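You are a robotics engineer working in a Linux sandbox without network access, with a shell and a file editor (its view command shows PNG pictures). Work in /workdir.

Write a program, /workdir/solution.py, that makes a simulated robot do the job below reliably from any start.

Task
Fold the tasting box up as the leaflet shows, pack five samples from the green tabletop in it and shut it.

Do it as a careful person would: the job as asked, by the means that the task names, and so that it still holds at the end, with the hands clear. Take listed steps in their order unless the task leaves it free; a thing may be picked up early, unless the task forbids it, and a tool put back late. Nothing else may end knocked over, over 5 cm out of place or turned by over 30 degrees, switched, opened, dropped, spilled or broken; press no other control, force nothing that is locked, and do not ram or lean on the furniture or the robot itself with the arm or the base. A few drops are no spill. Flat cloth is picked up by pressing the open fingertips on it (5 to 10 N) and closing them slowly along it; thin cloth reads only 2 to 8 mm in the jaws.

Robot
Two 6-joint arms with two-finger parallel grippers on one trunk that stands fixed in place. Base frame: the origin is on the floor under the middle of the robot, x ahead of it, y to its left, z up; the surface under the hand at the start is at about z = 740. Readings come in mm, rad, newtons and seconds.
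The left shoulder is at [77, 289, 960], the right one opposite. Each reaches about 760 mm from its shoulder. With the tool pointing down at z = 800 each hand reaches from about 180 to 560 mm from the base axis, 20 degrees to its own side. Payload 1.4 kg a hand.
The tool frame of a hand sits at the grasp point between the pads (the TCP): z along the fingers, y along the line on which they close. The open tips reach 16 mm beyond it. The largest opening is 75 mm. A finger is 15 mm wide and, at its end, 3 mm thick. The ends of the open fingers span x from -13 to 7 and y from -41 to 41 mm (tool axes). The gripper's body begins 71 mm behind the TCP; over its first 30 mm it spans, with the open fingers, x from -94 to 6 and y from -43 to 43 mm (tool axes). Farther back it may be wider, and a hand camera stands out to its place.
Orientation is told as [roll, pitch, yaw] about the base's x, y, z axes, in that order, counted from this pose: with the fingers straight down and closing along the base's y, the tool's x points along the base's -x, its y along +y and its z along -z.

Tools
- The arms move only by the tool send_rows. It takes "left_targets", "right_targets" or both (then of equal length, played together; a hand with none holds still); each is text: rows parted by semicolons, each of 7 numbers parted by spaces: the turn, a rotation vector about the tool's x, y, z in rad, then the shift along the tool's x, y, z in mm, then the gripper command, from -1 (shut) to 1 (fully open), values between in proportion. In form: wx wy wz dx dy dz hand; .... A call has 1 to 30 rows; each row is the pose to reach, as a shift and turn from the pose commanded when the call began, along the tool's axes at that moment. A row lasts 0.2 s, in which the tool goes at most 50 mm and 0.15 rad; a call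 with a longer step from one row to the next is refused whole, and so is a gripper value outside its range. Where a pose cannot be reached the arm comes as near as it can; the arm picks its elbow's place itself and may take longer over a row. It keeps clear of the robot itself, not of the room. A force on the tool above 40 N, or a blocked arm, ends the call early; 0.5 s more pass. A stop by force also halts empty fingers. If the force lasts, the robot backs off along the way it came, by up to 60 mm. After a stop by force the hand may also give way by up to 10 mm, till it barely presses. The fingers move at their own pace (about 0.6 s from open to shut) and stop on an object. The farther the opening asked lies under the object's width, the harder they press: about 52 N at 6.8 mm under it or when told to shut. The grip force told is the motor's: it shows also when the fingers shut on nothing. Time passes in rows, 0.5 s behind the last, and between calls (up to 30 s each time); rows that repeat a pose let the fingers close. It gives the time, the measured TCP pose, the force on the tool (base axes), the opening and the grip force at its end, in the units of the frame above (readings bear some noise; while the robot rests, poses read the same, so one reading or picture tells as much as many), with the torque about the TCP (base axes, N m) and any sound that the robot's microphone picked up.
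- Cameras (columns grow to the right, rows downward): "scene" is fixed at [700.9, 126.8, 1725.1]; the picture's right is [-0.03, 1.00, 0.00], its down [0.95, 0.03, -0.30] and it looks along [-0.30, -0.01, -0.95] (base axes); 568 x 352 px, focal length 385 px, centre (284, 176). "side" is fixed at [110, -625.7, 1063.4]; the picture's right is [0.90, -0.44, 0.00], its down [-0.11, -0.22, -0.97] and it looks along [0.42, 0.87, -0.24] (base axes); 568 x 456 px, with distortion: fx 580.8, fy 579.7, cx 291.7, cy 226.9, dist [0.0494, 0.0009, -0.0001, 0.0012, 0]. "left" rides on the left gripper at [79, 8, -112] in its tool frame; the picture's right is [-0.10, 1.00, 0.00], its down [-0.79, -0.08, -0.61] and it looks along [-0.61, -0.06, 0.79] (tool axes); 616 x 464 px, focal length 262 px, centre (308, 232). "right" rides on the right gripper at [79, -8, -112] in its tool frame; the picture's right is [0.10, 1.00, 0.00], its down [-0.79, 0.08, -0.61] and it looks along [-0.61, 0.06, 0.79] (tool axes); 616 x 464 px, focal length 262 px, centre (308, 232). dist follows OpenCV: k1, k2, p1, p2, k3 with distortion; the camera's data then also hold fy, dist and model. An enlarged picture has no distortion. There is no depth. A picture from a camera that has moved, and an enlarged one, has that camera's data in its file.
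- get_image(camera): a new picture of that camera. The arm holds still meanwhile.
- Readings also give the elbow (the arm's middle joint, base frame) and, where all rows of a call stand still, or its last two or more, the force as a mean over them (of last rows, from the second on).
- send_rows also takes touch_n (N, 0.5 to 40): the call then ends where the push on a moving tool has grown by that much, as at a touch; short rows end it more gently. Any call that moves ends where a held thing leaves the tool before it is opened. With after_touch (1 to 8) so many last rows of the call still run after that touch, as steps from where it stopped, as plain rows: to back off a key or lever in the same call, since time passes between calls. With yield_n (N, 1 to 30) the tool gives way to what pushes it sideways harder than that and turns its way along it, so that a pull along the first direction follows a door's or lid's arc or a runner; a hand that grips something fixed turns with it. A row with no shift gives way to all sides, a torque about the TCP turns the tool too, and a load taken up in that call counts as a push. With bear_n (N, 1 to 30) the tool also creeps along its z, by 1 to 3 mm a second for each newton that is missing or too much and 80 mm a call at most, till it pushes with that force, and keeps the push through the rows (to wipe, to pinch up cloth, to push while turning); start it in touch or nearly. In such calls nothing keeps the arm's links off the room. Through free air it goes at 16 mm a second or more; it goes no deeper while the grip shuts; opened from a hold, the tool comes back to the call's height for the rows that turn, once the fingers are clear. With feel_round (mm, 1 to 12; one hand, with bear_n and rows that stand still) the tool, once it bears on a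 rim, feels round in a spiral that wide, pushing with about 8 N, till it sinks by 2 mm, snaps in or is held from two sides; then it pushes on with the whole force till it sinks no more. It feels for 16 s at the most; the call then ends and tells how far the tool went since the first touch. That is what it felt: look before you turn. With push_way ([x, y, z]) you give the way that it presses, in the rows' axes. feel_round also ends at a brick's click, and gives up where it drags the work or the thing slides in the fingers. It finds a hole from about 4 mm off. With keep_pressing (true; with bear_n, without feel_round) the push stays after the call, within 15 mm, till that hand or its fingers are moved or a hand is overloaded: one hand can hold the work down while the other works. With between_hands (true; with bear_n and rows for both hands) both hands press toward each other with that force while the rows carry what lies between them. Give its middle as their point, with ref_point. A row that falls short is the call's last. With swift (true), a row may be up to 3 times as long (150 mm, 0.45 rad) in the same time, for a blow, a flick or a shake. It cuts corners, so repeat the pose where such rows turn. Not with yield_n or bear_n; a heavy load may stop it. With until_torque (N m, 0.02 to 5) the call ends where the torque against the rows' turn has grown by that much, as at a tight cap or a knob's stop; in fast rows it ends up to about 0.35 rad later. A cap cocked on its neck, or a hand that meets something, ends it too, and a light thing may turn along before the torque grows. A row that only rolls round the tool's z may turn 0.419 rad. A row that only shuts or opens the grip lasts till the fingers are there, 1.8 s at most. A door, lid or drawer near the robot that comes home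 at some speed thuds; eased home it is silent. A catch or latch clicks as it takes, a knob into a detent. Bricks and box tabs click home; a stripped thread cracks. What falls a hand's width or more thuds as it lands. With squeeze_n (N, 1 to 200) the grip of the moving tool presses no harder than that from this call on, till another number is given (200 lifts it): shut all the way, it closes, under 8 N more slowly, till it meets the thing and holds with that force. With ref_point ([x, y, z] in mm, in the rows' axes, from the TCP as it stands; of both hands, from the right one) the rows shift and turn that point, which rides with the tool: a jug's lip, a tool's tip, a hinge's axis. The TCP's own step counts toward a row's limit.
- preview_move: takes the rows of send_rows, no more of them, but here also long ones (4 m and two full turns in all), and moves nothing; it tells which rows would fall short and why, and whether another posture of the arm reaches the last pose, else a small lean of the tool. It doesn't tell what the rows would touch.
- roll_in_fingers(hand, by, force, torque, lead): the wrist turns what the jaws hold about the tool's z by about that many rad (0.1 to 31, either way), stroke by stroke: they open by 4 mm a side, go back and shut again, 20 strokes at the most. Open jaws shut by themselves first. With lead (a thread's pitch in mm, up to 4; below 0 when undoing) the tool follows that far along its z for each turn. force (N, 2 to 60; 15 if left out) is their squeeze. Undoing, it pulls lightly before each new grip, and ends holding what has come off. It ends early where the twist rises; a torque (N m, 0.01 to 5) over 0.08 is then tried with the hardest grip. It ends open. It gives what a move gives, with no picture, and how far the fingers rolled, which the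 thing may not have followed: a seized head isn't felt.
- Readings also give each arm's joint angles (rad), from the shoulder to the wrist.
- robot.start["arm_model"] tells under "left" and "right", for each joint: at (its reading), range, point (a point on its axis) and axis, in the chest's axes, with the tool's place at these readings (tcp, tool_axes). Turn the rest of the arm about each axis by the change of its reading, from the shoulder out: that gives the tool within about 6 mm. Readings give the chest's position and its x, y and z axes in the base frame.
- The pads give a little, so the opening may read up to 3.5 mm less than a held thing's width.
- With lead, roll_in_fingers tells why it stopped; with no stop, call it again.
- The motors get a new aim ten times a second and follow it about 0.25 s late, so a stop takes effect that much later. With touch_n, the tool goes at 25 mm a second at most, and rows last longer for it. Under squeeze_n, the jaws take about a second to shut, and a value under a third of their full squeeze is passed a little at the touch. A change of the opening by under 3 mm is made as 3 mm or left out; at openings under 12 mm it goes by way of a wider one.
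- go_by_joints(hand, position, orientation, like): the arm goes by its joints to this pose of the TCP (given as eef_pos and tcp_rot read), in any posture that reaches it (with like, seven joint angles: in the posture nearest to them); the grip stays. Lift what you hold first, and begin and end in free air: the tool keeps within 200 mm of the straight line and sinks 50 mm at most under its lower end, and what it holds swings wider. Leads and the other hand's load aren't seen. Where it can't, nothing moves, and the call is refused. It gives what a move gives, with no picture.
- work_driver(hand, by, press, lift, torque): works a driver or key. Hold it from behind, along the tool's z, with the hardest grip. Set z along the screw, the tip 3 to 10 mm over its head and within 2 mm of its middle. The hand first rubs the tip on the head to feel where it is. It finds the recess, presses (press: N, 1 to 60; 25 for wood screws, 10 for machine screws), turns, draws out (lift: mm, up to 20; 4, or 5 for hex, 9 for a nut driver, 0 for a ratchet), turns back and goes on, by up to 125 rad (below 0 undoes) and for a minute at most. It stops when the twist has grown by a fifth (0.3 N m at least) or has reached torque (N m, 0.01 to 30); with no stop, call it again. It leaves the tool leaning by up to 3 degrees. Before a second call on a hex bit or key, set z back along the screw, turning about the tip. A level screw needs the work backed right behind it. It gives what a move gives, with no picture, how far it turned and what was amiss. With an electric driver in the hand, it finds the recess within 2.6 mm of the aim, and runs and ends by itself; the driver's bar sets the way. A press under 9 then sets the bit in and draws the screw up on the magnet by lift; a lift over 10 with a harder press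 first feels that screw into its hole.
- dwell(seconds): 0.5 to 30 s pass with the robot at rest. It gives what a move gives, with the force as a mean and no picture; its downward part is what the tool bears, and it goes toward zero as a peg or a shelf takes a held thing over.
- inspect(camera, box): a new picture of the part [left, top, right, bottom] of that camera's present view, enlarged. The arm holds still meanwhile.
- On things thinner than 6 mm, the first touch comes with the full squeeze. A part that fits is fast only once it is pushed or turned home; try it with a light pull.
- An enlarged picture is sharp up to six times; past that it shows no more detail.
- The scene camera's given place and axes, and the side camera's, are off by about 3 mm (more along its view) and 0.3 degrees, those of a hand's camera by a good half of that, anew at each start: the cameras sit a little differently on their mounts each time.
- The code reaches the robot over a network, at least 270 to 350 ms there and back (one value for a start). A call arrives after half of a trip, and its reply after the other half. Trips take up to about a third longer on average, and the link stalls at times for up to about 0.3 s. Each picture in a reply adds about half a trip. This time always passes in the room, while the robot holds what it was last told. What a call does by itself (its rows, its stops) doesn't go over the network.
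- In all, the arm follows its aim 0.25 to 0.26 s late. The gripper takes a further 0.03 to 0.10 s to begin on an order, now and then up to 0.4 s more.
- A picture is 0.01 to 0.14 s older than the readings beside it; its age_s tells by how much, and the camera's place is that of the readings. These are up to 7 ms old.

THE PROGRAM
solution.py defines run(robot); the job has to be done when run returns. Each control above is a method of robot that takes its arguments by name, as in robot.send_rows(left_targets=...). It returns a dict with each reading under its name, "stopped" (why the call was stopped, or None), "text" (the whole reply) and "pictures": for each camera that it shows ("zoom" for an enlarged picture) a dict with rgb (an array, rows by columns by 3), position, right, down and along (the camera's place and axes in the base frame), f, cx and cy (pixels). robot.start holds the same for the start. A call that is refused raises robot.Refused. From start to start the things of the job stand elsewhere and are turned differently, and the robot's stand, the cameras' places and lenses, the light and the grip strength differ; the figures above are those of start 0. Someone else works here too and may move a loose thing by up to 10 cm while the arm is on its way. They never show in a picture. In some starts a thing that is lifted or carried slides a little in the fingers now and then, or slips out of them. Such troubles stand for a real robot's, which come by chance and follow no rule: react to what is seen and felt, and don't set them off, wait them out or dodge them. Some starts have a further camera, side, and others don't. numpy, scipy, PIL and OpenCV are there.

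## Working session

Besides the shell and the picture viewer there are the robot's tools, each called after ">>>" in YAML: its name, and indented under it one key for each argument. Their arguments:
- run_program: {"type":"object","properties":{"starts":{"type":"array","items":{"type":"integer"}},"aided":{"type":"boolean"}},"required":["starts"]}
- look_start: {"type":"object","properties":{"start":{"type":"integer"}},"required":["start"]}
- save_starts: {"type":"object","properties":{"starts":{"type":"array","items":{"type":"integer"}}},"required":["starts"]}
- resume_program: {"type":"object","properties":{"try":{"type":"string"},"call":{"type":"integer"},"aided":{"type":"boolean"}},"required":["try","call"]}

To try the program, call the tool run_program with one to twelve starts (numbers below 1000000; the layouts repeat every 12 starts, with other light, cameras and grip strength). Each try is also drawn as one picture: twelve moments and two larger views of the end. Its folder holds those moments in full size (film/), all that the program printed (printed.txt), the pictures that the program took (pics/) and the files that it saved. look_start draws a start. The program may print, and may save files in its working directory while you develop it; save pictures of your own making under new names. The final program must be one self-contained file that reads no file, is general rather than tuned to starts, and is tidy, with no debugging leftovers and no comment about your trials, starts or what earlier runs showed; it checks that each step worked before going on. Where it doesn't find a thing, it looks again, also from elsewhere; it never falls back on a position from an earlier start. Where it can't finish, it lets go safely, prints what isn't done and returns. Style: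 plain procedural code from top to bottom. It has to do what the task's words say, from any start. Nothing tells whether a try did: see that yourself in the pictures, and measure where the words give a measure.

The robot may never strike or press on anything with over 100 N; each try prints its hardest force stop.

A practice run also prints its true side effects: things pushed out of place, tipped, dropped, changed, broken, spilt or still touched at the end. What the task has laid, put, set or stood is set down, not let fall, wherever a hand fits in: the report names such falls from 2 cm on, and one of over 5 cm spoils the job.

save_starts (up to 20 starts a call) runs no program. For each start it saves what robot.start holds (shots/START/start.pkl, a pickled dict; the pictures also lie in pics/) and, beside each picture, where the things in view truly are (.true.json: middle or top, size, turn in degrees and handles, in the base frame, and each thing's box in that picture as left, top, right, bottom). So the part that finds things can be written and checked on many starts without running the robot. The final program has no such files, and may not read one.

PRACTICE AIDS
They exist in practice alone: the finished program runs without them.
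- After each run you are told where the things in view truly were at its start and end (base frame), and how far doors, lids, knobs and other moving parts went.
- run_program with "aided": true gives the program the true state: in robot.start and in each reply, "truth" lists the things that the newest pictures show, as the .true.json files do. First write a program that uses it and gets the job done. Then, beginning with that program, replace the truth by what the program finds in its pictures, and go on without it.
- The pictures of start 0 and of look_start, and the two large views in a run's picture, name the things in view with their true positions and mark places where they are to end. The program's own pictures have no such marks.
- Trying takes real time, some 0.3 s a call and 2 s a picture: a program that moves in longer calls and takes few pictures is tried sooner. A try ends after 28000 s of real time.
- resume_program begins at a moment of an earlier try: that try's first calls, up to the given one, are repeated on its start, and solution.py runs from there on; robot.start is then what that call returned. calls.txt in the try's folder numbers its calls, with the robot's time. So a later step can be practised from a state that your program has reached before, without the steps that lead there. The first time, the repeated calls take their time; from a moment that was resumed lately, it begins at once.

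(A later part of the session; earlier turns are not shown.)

```bash
cd /workdir && cat dev/final/b_box.py dev/final/c_vision.py dev/final/i_run.py dev/z_dev.py
```

```text
# ---------------------------------------------------------------- the box and the samples

CARD = 3.0
NEAR, FAR = -1, 1
END = {NEAR: 'near', FAR: 'far'}
SIDE_U, SIDE_HEIGHT, EAR_V, WALL_V, LID_V, FLAP_V = 96.5, 51.0, 73.3, 76.5, 127.7, 270.2


def mirrored(points):
    return points + [(-u, v) for u, v in points[::-1]]


def make_panels():
    """name: (parent, a point of the crease, the crease's axis, outline), in the flat blank."""
    panels = {
        'floor': (None, None, None, mirrored([(96.5, -76.5), (96.5, 76.5)])),
        'front': ('floor', -WALL_V * Y, -X, mirrored([(96.5, -76.5), (97.6, -82), (97.6, -127.5)])),
        'top': ('front', -127.5 * Y, -X, mirrored([(93.6, -127.5), (93.6, -134.3)])),
        'inner': ('top', -134.3 * Y, -X, mirrored([(93.5, -134.3), (90.7, -182.5), (70.5, -182.5), (68.8, -185.4),
                                                   (37.2, -185.4), (35.5, -182.5)])),
        'back': ('floor', WALL_V * Y, X, mirrored([(96.3, 76.5), (96.3, 127.7)])),
        'lid': ('back', LID_V * Y, X, mirrored([(92.2, 127.7), (92.2, 270.2)])),
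        'flap': ('lid', FLAP_V * Y, X, mirrored([(86.8, 270.2), (75.3, 312.4)])),
    }
    side = np.array([(96.5, -73.3), (147.3, -73.3), (147.3, 73.3), (96.5, 73.3)])
    ear = np.array([(99.5, 73.3), (145.3, 73.3), (145.3, 112.5), (135.2, 131.8), (99.5, 131.8)])
    wing = np.array([(92.2, 134), (100.5, 135.5), (109, 141), (117.5, 151), (126, 164), (134.6, 180.7),
                     (134.6, 246.7), (92.2, 263)])
    for s, end in END.items():
        panels[end + ' side'] = ('floor', s * SIDE_U * X, -s * Y, side * (s, 1))
        panels[end + ' front ear'] = (end + ' side', -EAR_V * Y, -X, ear * (s, -1))
        panels[end + ' back ear'] = (end + ' side', EAR_V * Y, X, ear * (s, 1))
        panels[end + ' wing'] = ('lid', s * 92.2 * X, -s * Y, wing * (s, 1))
    return panels


PANELS = make_panels()
CREASES = list(PANELS)[1:]
PLACE = ('x', 'y', 'yaw')
FRONT_SHAPES = [dict(zip(('front', 'top', 'inner'), angles)) for angles in (
    (0, 0, 0), (14, 0, 0), (27, 0, 0), (40, 0, 0), (41, 28, 0), (41, 54, 0), (52, 50, 61), (90, 74, 105))]


def frame_of(thing):
    """The frame of a box or sample: a dict of x, y, yaw, and perhaps z, tilt, roll and a tip about the front edge."""
    turn = rot(Z, np.radians(thing['yaw'])) @ rot(X, np.radians(thing.get('tilt', 0)))
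    turn = turn @ rot(Y, np.radians(thing.get('roll', 0)))
    return pose(turn, (thing['x'], thing['y'], TABLE + thing.get('z', 0))) @ turn_about(-78 * Y, X, thing.get('tip', 0))


def distance(a, b):
    return np.hypot(a['x'] - b['x'], a['y'] - b['y'])


def panel_frames(box):
    """Each panel's frame; the box's dict also holds the creases' angles under the panels' names."""
    frames = {'floor': frame_of(box) @ shift(0, 0, CARD / 2)}
    for name, (parent, point, axis, _) in PANELS.items():
        if parent:
            frames[name] = frames[parent] @ turn_about(point, axis, box.get(name, 0))
    return frames


def make_shape(plates, frames, is_thing, is_ground):
    """A thing made of plates (part, outline, lowest z, highest z), with points on their edges and inside them."""
    layers, rim, inside = [], [], []
    names = list(dict.fromkeys(plate[0] for plate in plates))
    for name, outline, low, high in plates:
        part, outline = names.index(name), np.array(outline, float)
        following = np.roll(outline, -1, 0)
        edges = [(np.r_[a, z], np.r_[b, z]) for z in (low, high) for a, b in zip(outline, following)]
        layers += [(part, np.c_[outline, [z] * len(outline)]) for z in np.linspace(low, high, 2 + int(high - low) // 2)]
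        for a, b in edges:
            length = np.linalg.norm(b - a)
            count = int(length / 5)
            rim += [np.r_[part, a + (b - a) * (k + 0.5) / count, (b - a) / length] for k in range(count)]
        pitch = max(6.0, np.ptp(outline, axis=0).min() / 5)
        grid = [np.arange(a + pitch / 2, b, pitch) for a, b in zip(outline.min(0), outline.max(0))]
        inside += [(part, u, v, (low + high) / 2) for u in grid[0] for v in grid[1]
                   if cv2.pointPolygonTest(outline.astype(np.float32), (u, v), False) > 0]
    return SimpleNamespace(names=names, frames=frames, layers=layers, rim=np.array(rim), inside=np.array(inside),
                           is_thing=is_thing, is_ground=is_ground)


BOX = make_shape([(name, panel[3], -CARD / 2, CARD / 2) for name, panel in PANELS.items()], panel_frames,
                 lambda view: view.card, lambda view: view.green + view.wood)
# A sample, and what shows of it against card: its sides mirror the card, and its cap has the card's hue.
SAMPLE, FACE = (make_shape([('body', mirrored([(11.5, -19), (11.5, 41)]), low, 21), ('body', mirrored([(6, end), (6, -19)]), 6, 16)],
                           lambda sample: {'body': frame_of(sample)}, lambda view: view.clear - view.green,
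                           lambda view: view.green) for low, end in ((1, -42), (18, -27)))


def placed(shape, thing, rows):
    """Points of the shape, given as rows of (part, u, v, z), in the base frame."""
    frames = shape.frames(thing)
    T = np.array([frames[name] for name in shape.names])[rows[:, 0].astype(int)]
    return np.einsum('nij,nj->ni', T[:, :3, :3], rows[:, 1:4]) + T[:, :3, 3]
# ---------------------------------------------------------------- pictures

def ramp(x, low, high):
    return np.clip((x - low) / (high - low), 0, 1)


def log_colours(rgb):
    rgb = cv2.GaussianBlur(rgb.astype(np.float32), (0, 0), 0.8) + 4
    return np.log(rgb[..., :2] / rgb[..., 1:]), rgb


def colour_cast(rgb):
    """The colour that this camera gives to grey: the point from which green, card and wood fan out."""
    colours, rgb = log_colours(rgb)
    counts = np.histogram2d(*colours[rgb.max(2) > 50].T, bins=200, range=[(-1, 1)] * 2)[0]
    a, b = np.meshgrid(*[np.linspace(-0.6, 0.6, 121)] * 2, indexing='ij')
    hue, depth = np.degrees(np.arctan2(b, a)), np.hypot(a, b)
    fan = np.exp(-((a - 0.03) ** 2 + (b - 0.03) ** 2) / 0.003) - 0.5 * ((hue > 145) | (hue < 5)) * ramp(depth, 0.03, 0.1)
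    for way, low, high in ((122, 0.12, 0.35), (59, 0.22, 0.55), (30, 0.25, 0.6)):
        fan += np.exp(-(depth * np.radians(hue - way) / 0.04) ** 2) * (depth > low) * (depth < high)
    score = cv2.filter2D(np.sqrt(counts), -1, fan, borderType=cv2.BORDER_CONSTANT)[60:140, 60:140]
    return (np.array(np.unravel_index(score.argmax(), score.shape)) - 39.5) / 100


def camera_pose(picture):
    turn = Rotation.from_matrix(np.c_[picture['right'], picture['down'], picture['along']]).as_matrix()
    return pose(turn, picture['position'])


def make_view(picture, cast):
    """A picture with its camera's pose, and how much each pixel looks like card, tabletop and wood."""
    rgb, f, centre = picture['rgb'], picture['f'], np.array([picture['cx'], picture['cy']]) - 0.5
    if picture.get('dist') is not None:
        lens, plain = (np.array([[f, 0, centre[0]], [0, fy, centre[1]], [0, 0, 1]]) for fy in (picture['fy'], f))
        rgb = cv2.undistort(rgb, lens, np.array(picture['dist'], float), None, plain)
    colours, rgb = log_colours(rgb)
    colours -= cast.astype(np.float32)
    red, yellow, brightness = colours[..., 0], colours[..., 1], rgb.max(2)
    red += ramp(rgb[..., 0], 246, 256) * np.maximum(0.45 * yellow - red, 0)  # overexposed card lacks red
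    hue, depth = np.degrees(np.arctan2(yellow, red)), np.hypot(red, yellow)
    paper = 0.15 - 0.07 * ramp(brightness, 190, 250)  # cream paper has the card's hue, but paler

    def like(a, b, c, d, pale, full):
        return ramp(hue, a, b) * ramp(hue, d, c) * ramp(depth, pale, full) * ramp(brightness, 22, 45)

    green = like(86, 98, 150, 170, 0.045, 0.09)
    around = (cv2.blur(green * depth, (51, 51)) + 1e-4) / (cv2.blur(green, (51, 51)) + 1e-3)
    return SimpleNamespace(camera=camera_pose(picture), f=f, centre=centre, colours=colours, clear=np.ones_like(depth),
                           card=like(40, 48, 82, 94, paper, 1.5 * paper) * ramp(rgb.min(2), 244, 229),
                           green=green * ramp(depth / around, 0.4, 0.65), wood=like(8, 16, 36, 44, 0.1, 0.2))


def project(view, points):
    """Pixels of points in the base frame; those behind the camera fall far outside the picture."""
    p = apply(inv(view.camera), points)
    return np.where(p[..., 2:] > 5, view.centre + view.f * p[..., :2] / np.maximum(p[..., 2:], 5), -9999.0)


def on_plane(view, pixels, z):
    """The points at this height over the table that these pixels show."""
    rays = np.c_[(pixels - view.centre) / view.f, np.ones(len(pixels))] @ view.camera[:3, :3].T
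    return view.camera[:3, 3] + rays * (TABLE + z - view.camera[2, 3]) / np.minimum(rays[:, 2:], -1e-3)


def blank_out(view, parts, margin):
    """Takes the pixels that these convex parts cover out of the view."""
    mask = np.zeros(view.card.shape, np.uint8)
    for part in parts:
        pixels = project(view, part)
        if pixels.min() > -9000:
            cv2.fillConvexPoly(mask, cv2.convexHull(np.clip(pixels, -9000, 9000).astype(np.int32)), 1)
    clear = ndimage.distance_transform_edt(mask == 0) > margin if mask.any() else 1
    for image in (view.card, view.green, view.wood, view.clear):
        image *= clear


def values(image, pixels):
    return ndimage.map_coordinates(image, [pixels[..., 1], pixels[..., 0]], order=1)


def silhouette(view, shape, thing, scale=2):
    mask = np.zeros([int(scale * n) for n in view.card.shape], np.uint8)
    frames = shape.frames(thing)
    for part, outline in shape.layers:
        p = apply(inv(view.camera) @ frames[shape.names[part]], outline)
        if p[:, 2].min() < 10:
            cut = []
            for a, b in zip(p, np.roll(p, -1, 0)):
                cut += [a] * bool(a[2] >= 10)
                if (a[2] >= 10) != (b[2] >= 10):
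                    cut.append(a + (b - a) * (10 - a[2]) / (b[2] - a[2]))
            p = np.array(cut)
        if len(p):
            pixels = (view.centre + view.f * p[:, :2] / p[:, 2:] + 0.5) * scale - 0.5
            cv2.fillPoly(mask, [np.round(pixels * 8).astype(np.int32)], 1, shift=3)
    return mask


def outline_points(view, shape, thing):
    """The shape's rim points that lie on its outline in this view, their pixels and their outward directions."""
    rim = shape.rim
    pixels = project(view, placed(shape, thing, rim))
    along = project(view, placed(shape, thing, rim[:, :4] + np.c_[0 * rim[:, 0], rim[:, 4:]])) - pixels
    length = np.linalg.norm(along, axis=1)
    normals = along[:, ::-1] * (1, -1) / np.maximum(length, 1e-6)[:, None]
    probes = pixels[:, None] + np.array([-4, -1.5, 1.5, 3, 5, -3, -5])[:, None] * normals[:, None]
    covered = values(silhouette(view, shape, thing), (probes + 0.5) * 2 - 0.5) > 0
    plus = covered[:, :2].all(1) & ~covered[:, 2:5].any(1)
    minus = covered[:, 2:4].all(1) & ~covered[:, [1, 5, 6]].any(1)
    in_picture = ((pixels > 6) & (pixels < np.array(view.card.shape[::-1]) - 7)).all(1)
    keep = (plus | minus) & in_picture & (length > 0.1)
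    return rim[keep], pixels[keep], (normals * np.where(plus, 1, -1)[:, None])[keep]


def find_edges(view, shape, thing, reach):
    """For points of the outline: where the thing meets the ground, within `reach` pixels across the outline."""
    rim, pixels, normals = outline_points(view, shape, thing)
    offsets = np.arange(-reach - 4, reach + 4.1, 0.5)
    lines = pixels[:, None] + offsets[:, None] * normals[:, None]
    within = ndimage.uniform_filter1d(values(shape.is_thing(view), lines), 5, axis=1)[:, 2:-14]
    beyond = ndimage.uniform_filter1d(values(shape.is_ground(view), lines), 5, axis=1)[:, 14:-2]
    score = within * beyond * (1 - 0.3 * np.abs(offsets[8:-8]) / reach)
    score = ndimage.gaussian_filter1d(score, 2, axis=1)
    best, rows = score.argmax(1), np.arange(len(rim))[:, None]
    window = lines[rows, best[:, None] + np.arange(17)]
    colours = np.stack([values(view.colours[..., k], window) for k in (0, 1)], -1)
    inner, outer = colours[:, :3].mean(1, keepdims=True), colours[:, -3:].mean(1, keepdims=True)
    share = np.clip(((colours - outer) * (inner - outer)).sum(2) / (((inner - outer) ** 2).sum(2) + 1e-6), 0, 1)
    edge = offsets[best + 8] + (share.sum(1) - 8.5) / 2
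    found = score.max(1, initial=0) > 0.35
    return rim[found], normals[found], (pixels + edge[:, None] * normals)[found]


def refine(views, shape, thing, spread, reaches=(16, 10, 6, 4, 3)):
    """Fits the entries of `thing` named in `spread` (how far each may be off) to its outline. Also their covariance."""
    names, thing = list(spread), dict(thing)
    prior, weights = np.array([thing.get(name, 0.0) for name in names]), 1 / np.array(list(spread.values())) ** 2
    x = prior.copy()
    for reach in reaches:
        edges = [find_edges(view, shape, thing, reach) for view in views]

        def misses(x):
            guess = {**thing, **dict(zip(names, x))}
            return np.concatenate([((project(view, placed(shape, guess, rim)) - goals) * normals).sum(1)
                                   for view, (rim, normals, goals) in zip(views, edges)])

        miss = misses(x)
        J = np.array([(misses(x + 0.01 * step) - miss) / 0.01 for step in np.eye(len(x))]).T
        change = np.zeros(len(x))
        for scale in np.geomspace(reach, max(0.7, reach / 5), 6):
            w = 0.25 / (1 + ((miss + J @ change) / scale) ** 2) ** 2
            information = J.T @ (w[:, None] * J) + np.diag(weights)
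            change = -np.linalg.solve(information, J.T @ (w * miss) + weights * (x - prior))
        x = x + change
        thing.update(zip(names, x.tolist()))
    return thing, np.linalg.inv(information)


def agreement(views, shape, thing):
    """How many points of the outline the pictures bear out, and how many they contradict."""
    good = bad = 0
    for view in views:
        rim, pixels, normals = outline_points(view, shape, thing)
        own, ground = shape.is_thing(view), shape.is_ground(view)
        across = normals * np.clip(3.5 * view.f / apply(inv(view.camera), placed(shape, thing, rim))[:, 2:], 3.5, 8)
        within, beyond = pixels - across, pixels + across
        good += ((values(own, within) > 0.5) & (values(ground, beyond) > 0.5)).sum()
        bad += np.maximum(values(ground, within) > 0.5, 0.4 * (values(view.card, beyond) > 0.5) * (shape is BOX)).sum()
    return int(good), int(bad)


def search(views, shape, thing, mm, degrees):
    """The place within that distance and turn at which the thing covers most of its colour and least of the ground."""
    evidence = [ndimage.uniform_filter(1.4 * shape.is_thing(view) - shape.is_ground(view) - 0.4 * view.clear, 5)
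                for view in views]
    thing = dict(thing)
    while True:
        count = int(np.clip(mm / 12, 4, 20))
        grid = np.stack(np.meshgrid(*[np.linspace(-mm, mm, 2 * count + 1)] * 2, [0]), -1).reshape(-1, 3)
        best = []
        for yaw in thing['yaw'] + np.linspace(-degrees, degrees, 2 * int(np.clip(degrees / 6, 3, 30)) + 1):
            points = placed(shape, {**thing, 'yaw': yaw}, shape.inside)[None] + grid[:, None]
            score = sum(values(e, project(view, points)).sum(1) for view, e in zip(views, evidence))
            score -= np.linalg.norm(grid, axis=1) / 50 + abs(yaw - thing['yaw']) / 20
            best.append((score.max(), yaw, *grid[score.argmax()]))
        _, thing['yaw'], dx, dy, _ = max(best)
        thing['x'] += dx
        thing['y'] += dy
        if mm < 25:
            return thing
        mm, degrees = 20, 6


def scan(views, box, name):
    """The angle of this crease (for the front wall, of its three creases) at which the box fits the pictures best."""
    evidence = [cv2.resize(view.card - view.green - view.wood, None, fx=0.5, fy=0.5, interpolation=cv2.INTER_AREA)
                for view in views]

    def score(angles):
        masks = [silhouette(view, BOX, {**box, **angles}, 0.5) for view in views]
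        covered = sum((e[:len(m), :m.shape[1]] * m).sum() for e, m in zip(evidence, masks))
        return covered - abs(angles[name] - box.get(name, 0)) / 2

    shapes = [shape for shape in FRONT_SHAPES if (shape['inner'] > 30) == (box['inner'] > 30)]
    return max(shapes if name == 'front' else [{name: angle} for angle in range(0, 101, 5)], key=score)
# ---------------------------------------------------------------- the job

def get_ready():
    """Finds the blank, the table and the samples, and learns how each arm's readings are off."""
    S.box, S.set, S.doubt, S.locked, S.packed = find_blank(), {}, (), {}, []
    survey(S.overview)
    for hand in SIGN:
        for _ in range(3):
            fits, before = calibrate(hand), S.box
            S.box = find_blank()
            if fits and is_near(before, 3, 1):
                break
        else:
            raise Stuck(f'the {hand} arm could not be calibrated')
    find_samples(5)


STEPS = [('finding the things', get_ready), ('raising the sides', raise_sides),
         ('turning the ears in', turn_ears_in), ('folding the front wall', fold_front),
         ('raising the back wall', raise_back_wall), ('folding the wings and the flap', fold_wings_and_flap),
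         ('packing the samples', pack_samples), ('shutting the lid', shut_lid)]


def do(step):
    """Each step begins from whatever state it finds, so one that was halted is simply taken up again."""
    for _ in range(2):
        try:
            return step()
        except Halted as why:
            print(f'{why}; taking the step up again')
            let_go()
    step()


def run(robot):
    begin(robot)
    note_lenses(robot.start['pictures'])
    for done, (_, step) in enumerate(STEPS):
        try:
            do(step)
        except (Stuck, robot.Refused) as why:
            let_go()
            print(f'Stopped ({why}). Not done: ' + ', '.join(name for name, _ in STEPS[done:]))
            return
    print(f'The box is folded and shut, but {S.lost} of the samples could not be found.' if S.lost
          else 'The box is folded, packed and shut.')
# ================================================================ DEV ONLY
import pickle, copy, time, glob, os, traceback
np.set_printoptions(precision=1, suppress=True, linewidth=200)
LOG, SNAP, VERB = [], [], []
def say(*a):
    VERB.append('%4.0f ' % S.reply['t'] + ' '.join(map(str, a)))
def fmt(b):
    return ' '.join('%s=%.0f' % (''.join(w[0] for w in k.split()) if ' ' in k else k, v) for k, v in b.items() if abs(v) > 0.5 or k in PLACE)
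def state():
    return copy.deepcopy({k: v for k, v in vars(S).items() if k not in ('robot', 'reply', 'overview')})
class Spy:
    def __init__(s, robot): s.r, s.n, s.start, s.Refused = robot, 0, robot.start, robot.Refused
    def __getattr__(s, name):
        def call(**k):
            r = getattr(s.r, name)(**k); s.n += 1
            LOG.append(dict(n=s.n, call=name, r={a: b for a, b in r.items() if a not in ('pictures', 'text')},
                            arm={h: (a.command.copy(), a.aim.copy(), a.slip.copy(), a.push.copy()) for h, a in S.arm.items()}))
            if r.get('pictures'): S.__dict__['_pic'] = list(r['pictures'].values())[0]
            extra = {a: r[a] for a in r if a not in s.start and 'mean' not in a and 'allow' not in a and 'so far' not in a and a not in ('truth', 'taken') and 'times;' not in a}
            if extra or r.get('stopped'): say('#%d' % s.n, name, 'STOP %s' % r['stopped'] if r.get('stopped') else '', extra)
            return r
        return call
def wrap(name, after=None, before=None):
    if name not in globals(): return
    f = globals()[name]
    def g(*a, **k):
        if before: before(*a, **k)
        r = f(*a, **k)
        if after: after(r, *a, **k)
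        return r
    globals()[name] = g
def _took(v, camera, *a, **k):
    p = S.__dict__.pop('_pic')
    if not DRY: LOG[-1]['view'] = dict(cam=camera, png=cv2.imencode('.png', p['rgb'])[1], pic={a: b for a, b in p.items() if a != 'rgb'}, camera=v.camera, cast=S.lens[camera].cast,
                           clear=np.packbits(v.clear > 0), box=dict(getattr(S, 'box', {})))
    v.n = S.robot.n
wrap('take', _took)
def _fitted(r, hand, sightings):
    LOG[-1]['sightings'] = (hand, list(sightings), r)
wrap('fit_errors', _fitted)
def _calibrated(r, hand):
    e = [x for x in LOG if 'sightings' in x][-1]['sightings']
    say('cal', hand, r, len(e[1]), e[2][1]); say('   ', e[2][0])
wrap('calibrate', _calibrated)
def _looked(r, *hands, **k):
    LOG[-1]['box'] = dict(S.box)
    say('#%d' % S.robot.n, 'look', *[h[0] for h in hands], 'moved %.0f:' % r, fmt(S.box), truth())
wrap('look', _looked)
def truth():
    t = S.reply.get('truth') or []
    s = ' '.join('%s=%.0f' % (''.join(w[0] for w in x['name'][12:].replace('left', 'near').replace('right', 'far').split()), x['now']) for x in t if abs(x.get('now', 0)) > 1)
    if 'pack' in STEP: s = str([(*[int(c) for c in x['centre']], int(x['yaw'])) for x in t if x['name'] == 'sample'])
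    return '| TRUE %s %s' % ([(x['centre'], x['yaw'], x.get('tilt')) for x in t if x['name'] == 'tasting box'], s) if t else ''
def where(h):
    B = frame_of(S.box); a = apply(inv(B) @ here(h), TIP)
    return '%s%s e%s F%s w%.1f N%.0f' % (h[0], a.round().astype(int), (a - apply(inv(B) @ S.arm[h].aim, TIP)).round().astype(int), np.round(S.reply[h + '_wrist_force']).astype(int), opening(h), S.reply[h + '_grasp_force'])
def _play(*a, **k):
    global _hands
    _hands = [h for h in SIGN if S.arm[h].rows]
def _played(r, *a, **k):
    import sys
    f = sys._getframe(2)
    while f.f_code.co_name in ('g', 'dwell', 'take', 'look'): f = f.f_back
    if _hands and hasattr(S, 'set') and f.f_code.co_name not in ('calibrate', 'find_blank'): say('  #%d' % S.robot.n, f.f_code.co_name, *[where(h) for h in _hands], truth())
wrap('play', _played, _play)
wrap('look_at_sample', lambda r, a: say('#%d' % S.robot.n, 'sample', fmt(a), truth()))
wrap('find_samples', lambda r, *a: say('samples', [[round(a[k]) for k in PLACE] for a in S.samples]))
wrap('find_blank', lambda r: say('blank', fmt(r)))
wrap('best_place', lambda r, *a: say('place', fmt(r), 'room %.0f' % room_around(r)))
wrap('survey', lambda r, v: say('table edge', S.table[:, 0, 0].min(), 'left', S.table[:, 0, 1].max()))
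wrap('box_has_moved', lambda r: r and say('BOX HAS MOVED'))
wrap('look_into_tray', lambda r: say('#%d' % S.robot.n, 'in tray', r, [fmt(a) for a in S.packed[-1:] + S.samples[-1:]], truth()))
wrap('sweep', lambda r, *v: say('swept', v))
_glide = glide
def glide(hand, T=None, *a, **k):
    try: return _glide(hand, T, *a, **k)
    except Halted:
        import sys
        f = sys._getframe(1); A = S.arm[hand].aim if T is None else T
        say('UNREACHABLE', hand, f.f_code.co_name, f.f_lineno, f.f_back.f_code.co_name, f.f_back.f_lineno, apply(A, TIP).round(), joints_for(hand, A)); raise
def dump():
    pickle.dump(dict(log=LOG, snap=SNAP), open('log.pkl', 'wb')); open('verb.txt', 'w').write('\n'.join(VERB) + '\n')
DRY = False
def checkpoint(tag):
    play(); SNAP.append(dict(tag=tag, n=S.robot.n, t=S.reply['t'], state=state())); say('==== #%d' % S.robot.n, tag)
def restore(robot):
    """in a resumed try: the state saved by an earlier try at this very moment"""
    key = (round(robot.start['t'], 1), robot.start['left_eef_pos'], robot.start['right_eef_pos'])
    for f in sorted(glob.glob('/workdir/runs/*/snaps.pkl'), reverse=True):
        for c in pickle.load(open(f, 'rb')):
            if abs(c['t'] - key[0]) < 4 and np.abs(np.subtract(c['at'], key[1:])).max() < 1.5:
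                vars(S).update({'locked': {}, 'picked': None, **c['state']}); S.robot, S.reply = Spy(robot), robot.start; S.robot.n = c['n']
                print('restored', f.split('/')[-2], c['tag']); return c['tag']
    raise Exception('no checkpoint at %s' % (key,))
FIRST, LAST, STEP = None, None, ''
def run(robot):
    global STEP
    t0 = time.time(); steps_ = [f.__name__ for _, f in STEPS]; times = []
    try:
        if robot.start['t'] > 1: k = steps_.index(restore(robot))
        else: begin(Spy(robot)); note_lenses(robot.start['pictures']); k = 0
        for STEP in steps_[k:]:
            if STEP != steps_[0]: checkpoint(STEP); SNAP[-1]['at'] = (S.reply['left_eef_pos'], S.reply['right_eef_pos']); times.append('%s#%d' % (''.join(w[0] for w in STEP.split('_')), S.robot.n))
            if STEP == LAST: break
            if STEP == 'raise_back_wall' and not S.locked: S.locked = {'front': 90, 'top': 83, 'inner': 97, **{name: 90 for s in END for name in (side(s), ear(s, -1))}}; S.box.update(S.locked)
            do(globals().get('dry_' + STEP) if DRY and 'dry_' + STEP in globals() else globals()[STEP])
        else: STEP = 'END'
        play(); print('reached', STEP, *times, 'wall %.0f' % (time.time() - t0))
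    except Stuck as why:
        print('STUCK in', STEP, why, *times); say('STUCK', why); let_go()
    except Exception:
        print('CRASH in', STEP, *times, traceback.format_exc()[-700:])
    finally:
        if not DRY: dump(); pickle.dump([c for c in SNAP if 'at' in c], open('snaps.pkl', 'wb'))
def dry_get_ready():
    S.box, S.set, S.doubt, S.locked, S.packed = find_blank(), {}, (), {}, []; survey(S.overview); find_samples(5)
```

```bash
cd /workdir && cat dev/final/f_fold.py
```

```text
# ---------------------------------------------------------------- steps 2 to 5: sides, ears, front wall

def let_go():
    """Drops what is queued, stops pushing, opens the jaws and draws the hands up, clear of the work and each other."""
    for hand, arm in S.arm.items():
        if arm.rows:
            forget_rows(hand)
    for hand in (R, L):
        for aside in (0, 0, 25, 40):
            arm = S.arm[hand]
            try:
                if hand == R and S.picked is not None:
                    put_back()
                if hand == R and S.grip is not None:
                    release_tray()
                elif tip_height(here(hand)) < 170 or arm.width < 10 or aside:
                    glide(hand, shift(0, aside * SIGN[hand], 0) @ arm.aim, rows=2)
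                    wait(hand, 3, min(75, opening(hand) + 22))
                    if reachable(hand, arm.aim @ shift(0, 0, -45), 0):
                        glide(hand, arm.aim @ shift(0, 0, -45), 15)
                    rise(hand, 110)
                play(200)
                break
            except Halted:
                forget_rows(hand)
                S.grip = None if hand == R else S.grip


def persist(what, is_done, action, tries=4):
    """Repeats an action till it has worked."""
    for _ in range(tries):
        if is_done():
            return
        try:
            action()
        except Halted as why:
            print(f'{what}: {why}; looking again')
            let_go()
            look(unsure=S.doubt)
    if not is_done():
        raise Stuck(what)


def holds_card(hand):
    return 0.8 < opening(hand) < 12


def pinch(hand):
    wait(hand, 4, 0)
    play(200)
    if not holds_card(hand):
        raise Halted('the card was missed')


def side(s):
    return END[s] + ' side'


def astride(s, x, z, lean=0, width=75, box=None):
    """The left hand's jaws across side s: the inner fingertip x outside the crease, the tool leaning inward."""
    return tool((s * (SIDE_U + x), 10, z), -90, (-s * lean, 0), fingertip(-s, width), frame_of(box or S.box))


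def side_spread(s):
    """How far out from its crease the side's edge stands."""
    angle = np.radians(S.box[side(s)])
    return SIDE_HEIGHT * np.cos(angle) + CARD / 2 * np.sin(angle)


def stands_safe(box, spare=0):
    """Whether the blank's centre of gravity lies well within the tabletop."""
    return over_table(0, 65, box) > 34 + 4 * spare


def can_raise(s, box, spare=0):
    """Whether the side is in reach with its crease on the table; a flat one's edge must not lie along the table's edge."""
    on_the_brink = box[side(s)] < 15 and -8 - spare < over_table(s * 147, 10, box) < 14 + spare
    return (stands_safe(box, spare) and over_table(s * SIDE_U, 10, box) > spare - 4 and not on_the_brink
            and all(reachable(L, astride(s, *stance, box), 0.02 + spare / 70 + 0.13 * (stance[2] > 0))
                    for stance in ((-17, 0, -2, 75), (-17, 66, 0, 75), (-17, 0, 27, 50), (-48, 0, 25, 24))))


def ear_grip(s, e, angle, box=None):
    """The left hand's pinch, from above, on an ear that is turned in by this angle."""
    frame = frame_of(box or S.box)
    reach, z, yaw = (30, 22, 90 * e) if s == NEAR else (44, 27, -90 * e)
    return (turn_about(apply(frame, (s * SIDE_U, e * EAR_V, 0)), Z, s * e * angle)
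            @ tool((s * SIDE_U, e * (EAR_V + reach), z), yaw, at=(0, 0, 16), frame=frame))


def rock_side(s):
    """Catches the side's edge on one pad while the other fingertip presses the floor, and rocks the hand inward."""
    depth = min(30, 68 - side_spread(s))
    width = depth + side_spread(s) + 7
    overhang = -over_table(s * (SIDE_U + width - depth), 10)
    on_table = overhang < 5
    lean = -12 if overhang > 14 and reachable(L, astride(s, -depth, 0, -14), 0.05) else -2 if on_table else -5

    def pressing(T, inner, outer):
        return sum(wrench(T, -force * Z, apply(T, fingertip(k, width))) for k, force in ((-s, inner), (s, outer * on_table)))

    glide(L, astride(s, -depth, 40, lean, width), 20, width=width)
    glide(L, astride(s, -depth, 12, lean, width), 10)
    wait(L, 2)
    glide(L, astride(s, -depth, 3, lean, width), 3)
    glide(L, push=pressing(S.arm[L].aim, 4, 3))
    wait(L, 1)
    play()
    width -= 7
    T = astride(s, -depth, 0, lean, width)
    glide(L, T, 3, push=pressing(T, 18, 5), width=0)
    wait(L, 6)
    play(14)
    x = s * apply(inv(frame_of(S.box)) @ here(L), fingertip(-s, opening(L)))[0] - SIDE_U
    most = next((lean for lean in range(37, 19, -2) if reachable(L, astride(s, x, 0, lean, 50), 0.14)), 19)
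    for lean in np.linspace(lean + 12, most, 4):
        width, slant, force = opening(L) - 2, np.radians(max(0, lean - 20) * 0.7), np.interp(lean, (20, 50), (19, 11))
        glide(L, astride(s, x, 0, lean, width), 10, 0.028, force * way(s * np.sin(slant), 0, -np.cos(slant)),
              at=fingertip(-s, width))
        play()
        if S.reply['left_grasp_force'] < 2 or opening(L) < 30:
            break
    glide(L, push=-6 * Z, at=fingertip(-s, width))
    width = min(75, opening(L) + 14)
    glide(L, astride(s, x, 3, lean, width), rows=3, width=width, at=fingertip(-s, width))
    glide(L, astride(s, x, 8), 8, width=75)


def crease_side(s, further):
    """Pulls the half-raised side over toward the fingertip that presses the floor, and holds it there to set."""
    depth, inner = min(SIDE_HEIGHT - 5, 75 - side_spread(s)), fingertip(-s, 75)
    glide(L, astride(s, 9 - depth, 65), 20, width=75)
    wait(L, 1)
    glide(L, astride(s, 9 - depth, 14), 10)
    glide(L, astride(s, -2 - depth, 11), 4)
    wait(L, 1)
    glide(L, astride(s, -2 - depth, 3), 3)
    glide(L, push=-16 * Z, at=inner, rows=2)
    wait(L, 1)
    play()
    x = s * apply(inv(frame_of(S.box)) @ here(L), inner)[0] - SIDE_U
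    widths = np.linspace(70, np.clip(-x / 1.33 - 6, 22, 30) - further, 11)
    for lean, width in zip((2, 4, 7, 11, 15, 19, 22, 25, 25, 25, 25), widths):
        glide(L, astride(s, x, 1, lean, width), 10, 0.1, -16 * Z, width, 2, fingertip(-s, width))
    wait(L, 3)
    play(200)
    dwell(10)
    for lean, width in zip(np.linspace(20, 0, 5), np.linspace(widths[-1] + 9, 75, 5)):
        glide(L, astride(s, x, 1, lean, width), 15, push=-5 * Z, width=width, at=fingertip(-s, width))
    glide(L, astride(s, x, 8), rows=2)
    glide(L, astride(s, x + 6, 66), 20)


def raise_side(s):
    """Works on a side, with a look before each stroke, till it stands up by itself.

    The far one has to stand the steeper, since no hand holds it while the front wall is rolled over its ear."""
    name, creases = side(s), 0
    S.doubt = (name,)
    for _ in range(14):
        travel(L, astride(s, -20, 66), 66, 75)
        moved = look(L, unsure=S.doubt)
        S.set[name] = creases > 0 and S.box[name] > (77.5 if s == FAR and creases < 5 else 73)
        if moved > 25 or S.set[name] or not can_raise(s, S.box, -2):
            return
        if S.box[name] < 42:
            rock_side(s)
            S.box[name] += 12
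        else:
            crease_side(s, min(6, 3.5 * creases - 3.5) if creases else 0)
            creases, S.box[name] = creases + 1, 80


def is_up(s):
    return S.set.get(side(s), False) and S.box[side(s)] > 60


def side_grip(s, v=0, lean=0, box=None):
    return tool((s * SIDE_U, v, 15), -90, (0, lean), frame=frame_of(box or S.box))


def take_side(s, v=0, lean=0):
    """The left hand pinches a raised side from above."""
    travel(L, hovering(L, side_grip(s, v, lean), way(s * 6, 0, 55)), 70, 50)
    if look(L) > 15:
        raise Halted('the box has moved')
    glide(L, hovering(L, side_grip(s, v, lean), way(s * 6, 0, 55)))
    glide(L, shift(way(s * 6, 0, 0)) @ side_grip(s, v, lean), 15)
    glide(L, side_grip(s, v, lean), rows=3, width=0)
    pinch(L)


def best_place(suits, handiest):
    """The place nearest to the handiest one (x, y, yaw) at which the box has room and that suits with the most to spare."""
    x, y, yaw = handiest
    offsets = sorted(block(range(-30, 80, 5), range(-40, 100, 10), (0, 6, -6) if yaw > 30 else [0]).tolist(),
                     key=lambda by: np.linalg.norm(np.multiply(by, (1, 0.5, 3))))
    places = [{**S.box, 'x': x + dx, 'y': y + dy, 'yaw': yaw + turn} for dx, dy, turn in offsets]
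    rooms = [room_around(box) * stands_safe(box) for box in places]
    for least, spare in ((26, 7), (14, 4), (5, 2), (2, 0)):
        for box, room in zip(places, rooms):
            if room > least and suits(box, spare):
                return box
    raise Stuck('no room for the box on the table')


def route(goal):
    """A place on the way to the goal, by which the box keeps clearest of other things."""
    def between(a, b, part):
        return {**a, **{key: a[key] + (b[key] - a[key]) * part for key in PLACE}}

    def room(via):
        return min(room_around(between(a, b, part)) for a, b in ((S.box, via), (via, goal)) for part in (0.2, 0.4, 0.6, 0.8))

    return max([between(S.box, goal, 0.5), {**S.box, 'y': goal['y']}, {**goal, 'y': S.box['y']},
                {**S.box, 'y': goal['y'], 'yaw': goal['yaw']}], key=lambda via: min(room(via), 20))


def slide(goal):
    """Presses the box's floor with the shut fingers and slides it to the goal, without turning it."""
    def on_floor(box, z=3):
        return tool((-20, 35, z), -90, (-lean, lean / 2), frame=frame_of(box))

    S.doubt, via = (), route(goal)
    lean = lean_to_reach(L, lambda lean: tool((-20, 35, 70), -90, (-lean, lean / 2)))
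    travel(L, on_floor(S.box, 70), 70, 0)
    if look(L) > 15:
        return
    glide(L, on_floor(S.box, 14), 15)
    glide(L, on_floor(S.box), 4)
    glide(L, push=-8 * Z, rows=2)
    for box in (via, goal):
        ahead = on_floor(box)[:3, 3] - S.arm[L].aim[:3, 3]
        push = 5 * ahead / (np.linalg.norm(ahead) + 2) - 8 * Z
        glide(L, push=push, rows=2)
        glide(L, on_floor(box), 10, push=push)
    wait(L, 2)
    glide(L, rows=2)
    rise(L, 70)
    S.box.update({key: goal[key] for key in PLACE})
    look(L)


def carry(goal, s):
    """Moves the box to the goal by a raised side."""
    S.doubt, via = (), route(goal)
    take_side(s)
    for box in (S.box, via, goal):
        glide(L, shift(0, 0, 4) @ side_grip(s, box=box), 15, 0.06)
    glide(L, side_grip(s, box=goal), 4)
    wait(L, 2)
    wait(L, 3, 40)
    rise(L, 75)
    S.box.update({key: goal[key] for key in PLACE})
    look(L)


def move_box(goal):
    """Carries the box by the raised side that is best in reach, or else slides it."""
    def spare(s):
        return min(joints_for(L, shift(0, 0, up) @ side_grip(s, box=box))[1] for box in (S.box, goal) for up in (0, 55))

    sides = [s for s in END if is_up(s) and spare(s) > 0.03]
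    if sides:
        carry(goal, max(sides, key=spare))
    else:
        slide({**goal, 'yaw': S.box['yaw']})


def is_near(goal, mm, degrees):
    return distance(S.box, goal) < mm and abs(S.box['yaw'] - goal['yaw']) < degrees


def work_on_sides():
    down = [s for s in (FAR, NEAR) if not is_up(s)]
    ready = [s for s in down if can_raise(s, S.box)]
    if ready:
        raise_side(max(ready, key=lambda s: S.box[side(s)] > 8))
    elif len(down) == 1:
        move_box(best_place(lambda box, spare: can_raise(down[0], box, spare), (395, 160, 0)))
    else:
        slide(best_place(lambda box, spare: can_raise(FAR, box, spare), (395, 160, S.box['yaw'])))


def raise_sides():
    persist('raising the sides', lambda: is_up(NEAR) and is_up(FAR), work_on_sides, 20)


def is_handy(box, spare=0):
    """Whether the ears and the front wall can be folded with the box at this place."""
    return over_table(-75, -168, box) > 2 + spare / 2 and reachable(L, ear_grip(FAR, -1, 24, box), 0.03 + spare / 100)


def bring_to_work_place():
    goal = best_place(is_handy, (395, 160, 0))
    persist('moving the box', lambda: is_near(goal, 14, 5) and is_handy(S.box), lambda: move_box(goal))


def ear(s, e):
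    return f"{END[s]} {'front' if e < 0 else 'back'} ear"


def press_strip(s):
    """The right hand presses the inner wall's strip, at this end, to the table."""
    point, yaw, lean = ((78, -168), 20, (3, -32)) if s == FAR else ((-75, -168), 135, (-15, -38))
    lean = next(((lean[0] - more, lean[1]) for more in range(0, 40, 3)
                 if reachable(R, tool((*point, 40), yaw, (lean[0] - more, lean[1])))), lean)
    travel(R, tool((*point, 40), yaw, lean), 70, 0)
    glide(R, tool((*point, 14), yaw, lean), 15)
    settle(R)
    glide(R, tool((*point, 3), yaw, lean), 5)
    glide(R, push=-12 * Z, rows=3)


def turn_ear(s, e):
    """The left hand pinches an ear from above and turns it in about its upright crease, far enough for it to stay."""
    def turned(angle):
        return ear_grip(s, e, angle)

    name, S.doubt, top = ear(s, e), (ear(s, e),), 148 if s == NEAR else 141
    first = next((a for a in range(int(np.clip(S.box[name], 0, 60)), 63, 3) if reachable(L, turned(a), 0.04)), 24)
    out = way(s * (7 + 0.4 * max(0, first - S.box[name])), 0, 0)
    travel(L, hovering(L, turned(first), out + 55 * Z), 75, 56)
    if look(L) > 15:
        raise Halted('the box has moved')
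    glide(L, hovering(L, turned(first), out + 55 * Z))
    glide(L, shift(out) @ turned(first), 15)
    glide(L, turned(first), rows=3, width=0)
    pinch(L)
    for angle in np.linspace(first, top, 11)[1:]:
        glide(L, turned(angle))
    wait(L, 3)
    dwell(8 if e > 0 else 1)
    held = holds_card(L)
    for angle in np.linspace(top, 85, 5)[1:]:
        glide(L, turned(angle))
    wait(L, 1)
    wait(L, 3, 30)
    rise(L, 78)
    S.box[name] = 80 if held else 35


def work_on_ears():
    bring_to_work_place()
    holder = None
    for s, e in ((NEAR, -1), (NEAR, 1), (FAR, 1), (FAR, -1)):
        if S.box[ear(s, e)] < 60:
            if holder != (NEAR if (s, e) == (FAR, -1) else FAR):
                holder = NEAR if (s, e) == (FAR, -1) else FAR
                glide(R, rows=2)
                play()
                press_strip(holder)
                play()
            turn_ear(s, e)
    glide(R, rows=2)
    play()
    travel(R, tool((0, -230, 110), 0, (-15, -25)), 70, 75)
    look(L, unsure=EARS)


EARS = [ear(s, e) for s in END for e in (-1, 1)]


def turn_ears_in():
    persist('turning the ears in', lambda: min(S.box[name] for name in EARS) > 60, work_on_ears)


def raise_front():
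    """The left hand tips the blank up so that a right finger gets under the front strip, which it then swings up."""
    def under(v, z, u=35):
        return tool((u, v, z), 0, (-back, -45), fingertip(-1, 75))

    S.doubt = ('front',)
    take_side(NEAR, 42, 23)
    S.box['x'] += max(0, 8 - over_table(-SIDE_U, 42))
    back = lean_to_reach(R, lambda lean: tool((35, -68, 74), 0, (-lean, -45), fingertip(-1, 75)))
    grip = side_grip(NEAR, 42, 23)
    glide(L, shift(way(24, 0, 100)) @ grip, 15)
    travel(R, under(-255, 60, 5), 70, 75)
    together()
    glide(R, under(-215, 40, 5), 20)
    glide(R, under(-195, 32, 5), 12)
    glide(R, under(-165, 32, 5), 12)
    wait(R, 1)
    together()
    glide(L, grip, rows=12)
    glide(R, under(-150, 32), rows=12)
    glide(L, push=-15 * Z, rows=2)
    together()
    for angle in np.radians((45, 60, 75, 90)):
        normal = np.array([0, np.sin(angle), np.cos(angle)])
        _, v, z = (0, -WALL_V, 1.5) + 72 * np.array([0, -np.cos(angle), np.sin(angle)]) - 1.5 * normal
        glide(R, under(v, z), 8, push=way(*3 * normal), at=fingertip(-1, 75))
    wait(R, 2)
    for v, z in ((-120, 62), (-185, 55), (-225, 75)):
        glide(R, under(v, z), 14)
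    wait(R, 2)
    S.box['front'] = 40
    look(R, unsure=S.doubt)


def roll_front():
    """A right finger rolls the strip over the ears and down inside, while the left hand holds the near side upright."""
    def leading(v, z, lean, width):
        return tool((35, v, z), 0, (-back, lean), fingertip(1, width))

    def stroke(v, z, lean, width, inward, up):
        glide(R, leading(v, z, lean, width), 7, push=way(0, inward, up), width=width, at=fingertip(1, width))
        wait(R, int(v > -100))

    if not (S.arm[L].width == 0 and holds_card(L)):
        take_side(NEAR, 42, 23)
    grip, start = inv(frame_of(S.box)) @ S.arm[L].aim, S.box['y']
    while S.box['y'] > 70 and room_around({**S.box, 'y': S.box['y'] - 5}, 32) > 18:
        S.box['y'] -= 5
    if S.box['y'] < start:
        glide(L, shift(0, 0, 3) @ S.arm[L].aim, rows=2)
        glide(L, shift(0, 0, 3) @ frame_of(S.box) @ grip, 12)
    glide(L, frame_of(S.box) @ grip, push=-15 * Z, rows=3)
    travel(R, tool((35, -190, 66), 0, (-13, -32), fingertip(1, 16)), 80, 16)
    together()
    look(R, unsure=S.doubt)
    back = lean_to_reach(R, lambda lean: tool((35, -42, 60), 0, (-lean, -5), fingertip(1, 56)), 13)
    if S.box['inner'] < 30:
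        stages = ((-185, 58, -32, 16, 0, 0), (-158, 56, -32, 16, 0, 0), (-135, 68, -30, 34, 1, 1), (-108, 80, -28, 56, 1.5, 0.5),
                  (-82, 86, -25, 56, 3, 0), (-62, 84, -22, 56, 3, -2), (-47, 74, -16, 56, 2, -5), (-40, 60, -8, 60, 0, -7))
    else:
        stages = ((-140, 75, -36, 75, 0, 0), (-70, 71, -36, 75, 2, 0), (-34, 70, -36, 60, 4, 0), (-38, 56, -20, 52, 3, -4))
    for stage in stages:
        stroke(*stage)
    for force in (9, 15, 20, 24):
        stroke(-40, 42, -3, 60, -1, -force)
        play()
        if apply(inv(frame_of(S.box)) @ here(R), fingertip(1, 60))[2] < 42:
            break
    else:
        raise Halted('the inner wall does not go down')
    S.box.update(FRONT_SHAPES[-1])
    for stage in ((-45, 30, 0, 46, 0, -9), (-51, 20, 0, 35, 0, -7), (-56, 14, 0, 27, 0, -5)):
        stroke(*stage)
    glide(R, on_front(16), 3, width=0)
    wait(R, 4)
    play(200)


def on_front(z, yaw=0):
    back = lean_to_reach(R, lambda lean: tool((35, -73, 66), 0, (-lean, 0)), 13)
    return tool((35, -73, z), yaw, (-back, 0))


def lead_tabs_in():
    """Pinches the doubled wall, which sets the tabs over their slots, and pushes down while the pinch slackens and slips."""
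    wait(R, 3, 22)
    glide(R, on_front(28), 8)
    wait(R, 2)
    wait(R, 4, 0)
    play(200)
    glide(R, on_front(18), 2, push=-22 * Z, rows=6)
    for squeeze in (32, 24, 17, 12):
        wait(R, 5)
        play(squeeze)
        if 'click' in S.heard or tip_height(here(R)) < -5:
            break
    glide(R, on_front(12), rows=3)


def press_tabs_home():
    glide(R, on_front(68, 70), width=0)
    settle(R)
    for z, force in ((54, 4), (52, 16), (51, 23)):
        if 'click' not in S.heard:
            glide(R, on_front(z, 70), 2, push=-force * Z, rows=2)
            wait(R, 3)
            play()
    glide(R, on_front(68, 70), 8, rows=3)


def work_on_front():
    if S.box['front'] < 22:
        return raise_front()
    S.heard, S.doubt = '', ('front',)
    if S.box['front'] < 75:
        roll_front()
    else:
        travel(R, on_front(70), 70, 36)
        look(R, unsure=S.doubt)
        if S.box['front'] < 75:
            return
        glide(R, on_front(28), 10)
    for _ in range(2):
        if 'click' not in S.heard:
            lead_tabs_in()
    wait(R, 3, 30)
    glide(R, on_front(72), 15)
    if 'click' not in S.heard:
        look(R, unsure=S.doubt)
        if S.box['front'] < 75:
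            return
        press_tabs_home()
    if 'click' in S.heard:
        S.locked = {'front': 90, 'top': 83, 'inner': 97, **{name: 90 for s in END for name in (side(s), ear(s, -1))}}
        S.box.update(S.locked)
    travel(R, tool((30, -170, 110), 0, (-15, -25)), 80, 30)
    together()
    glide(L, rows=2)
    wait(L, 3, 30)
    rise(L, 80)
    look(L, R, unsure=() if S.locked else S.doubt)


def fold_front():
    persist('folding the front wall', lambda: S.locked, work_on_front, 7)
```

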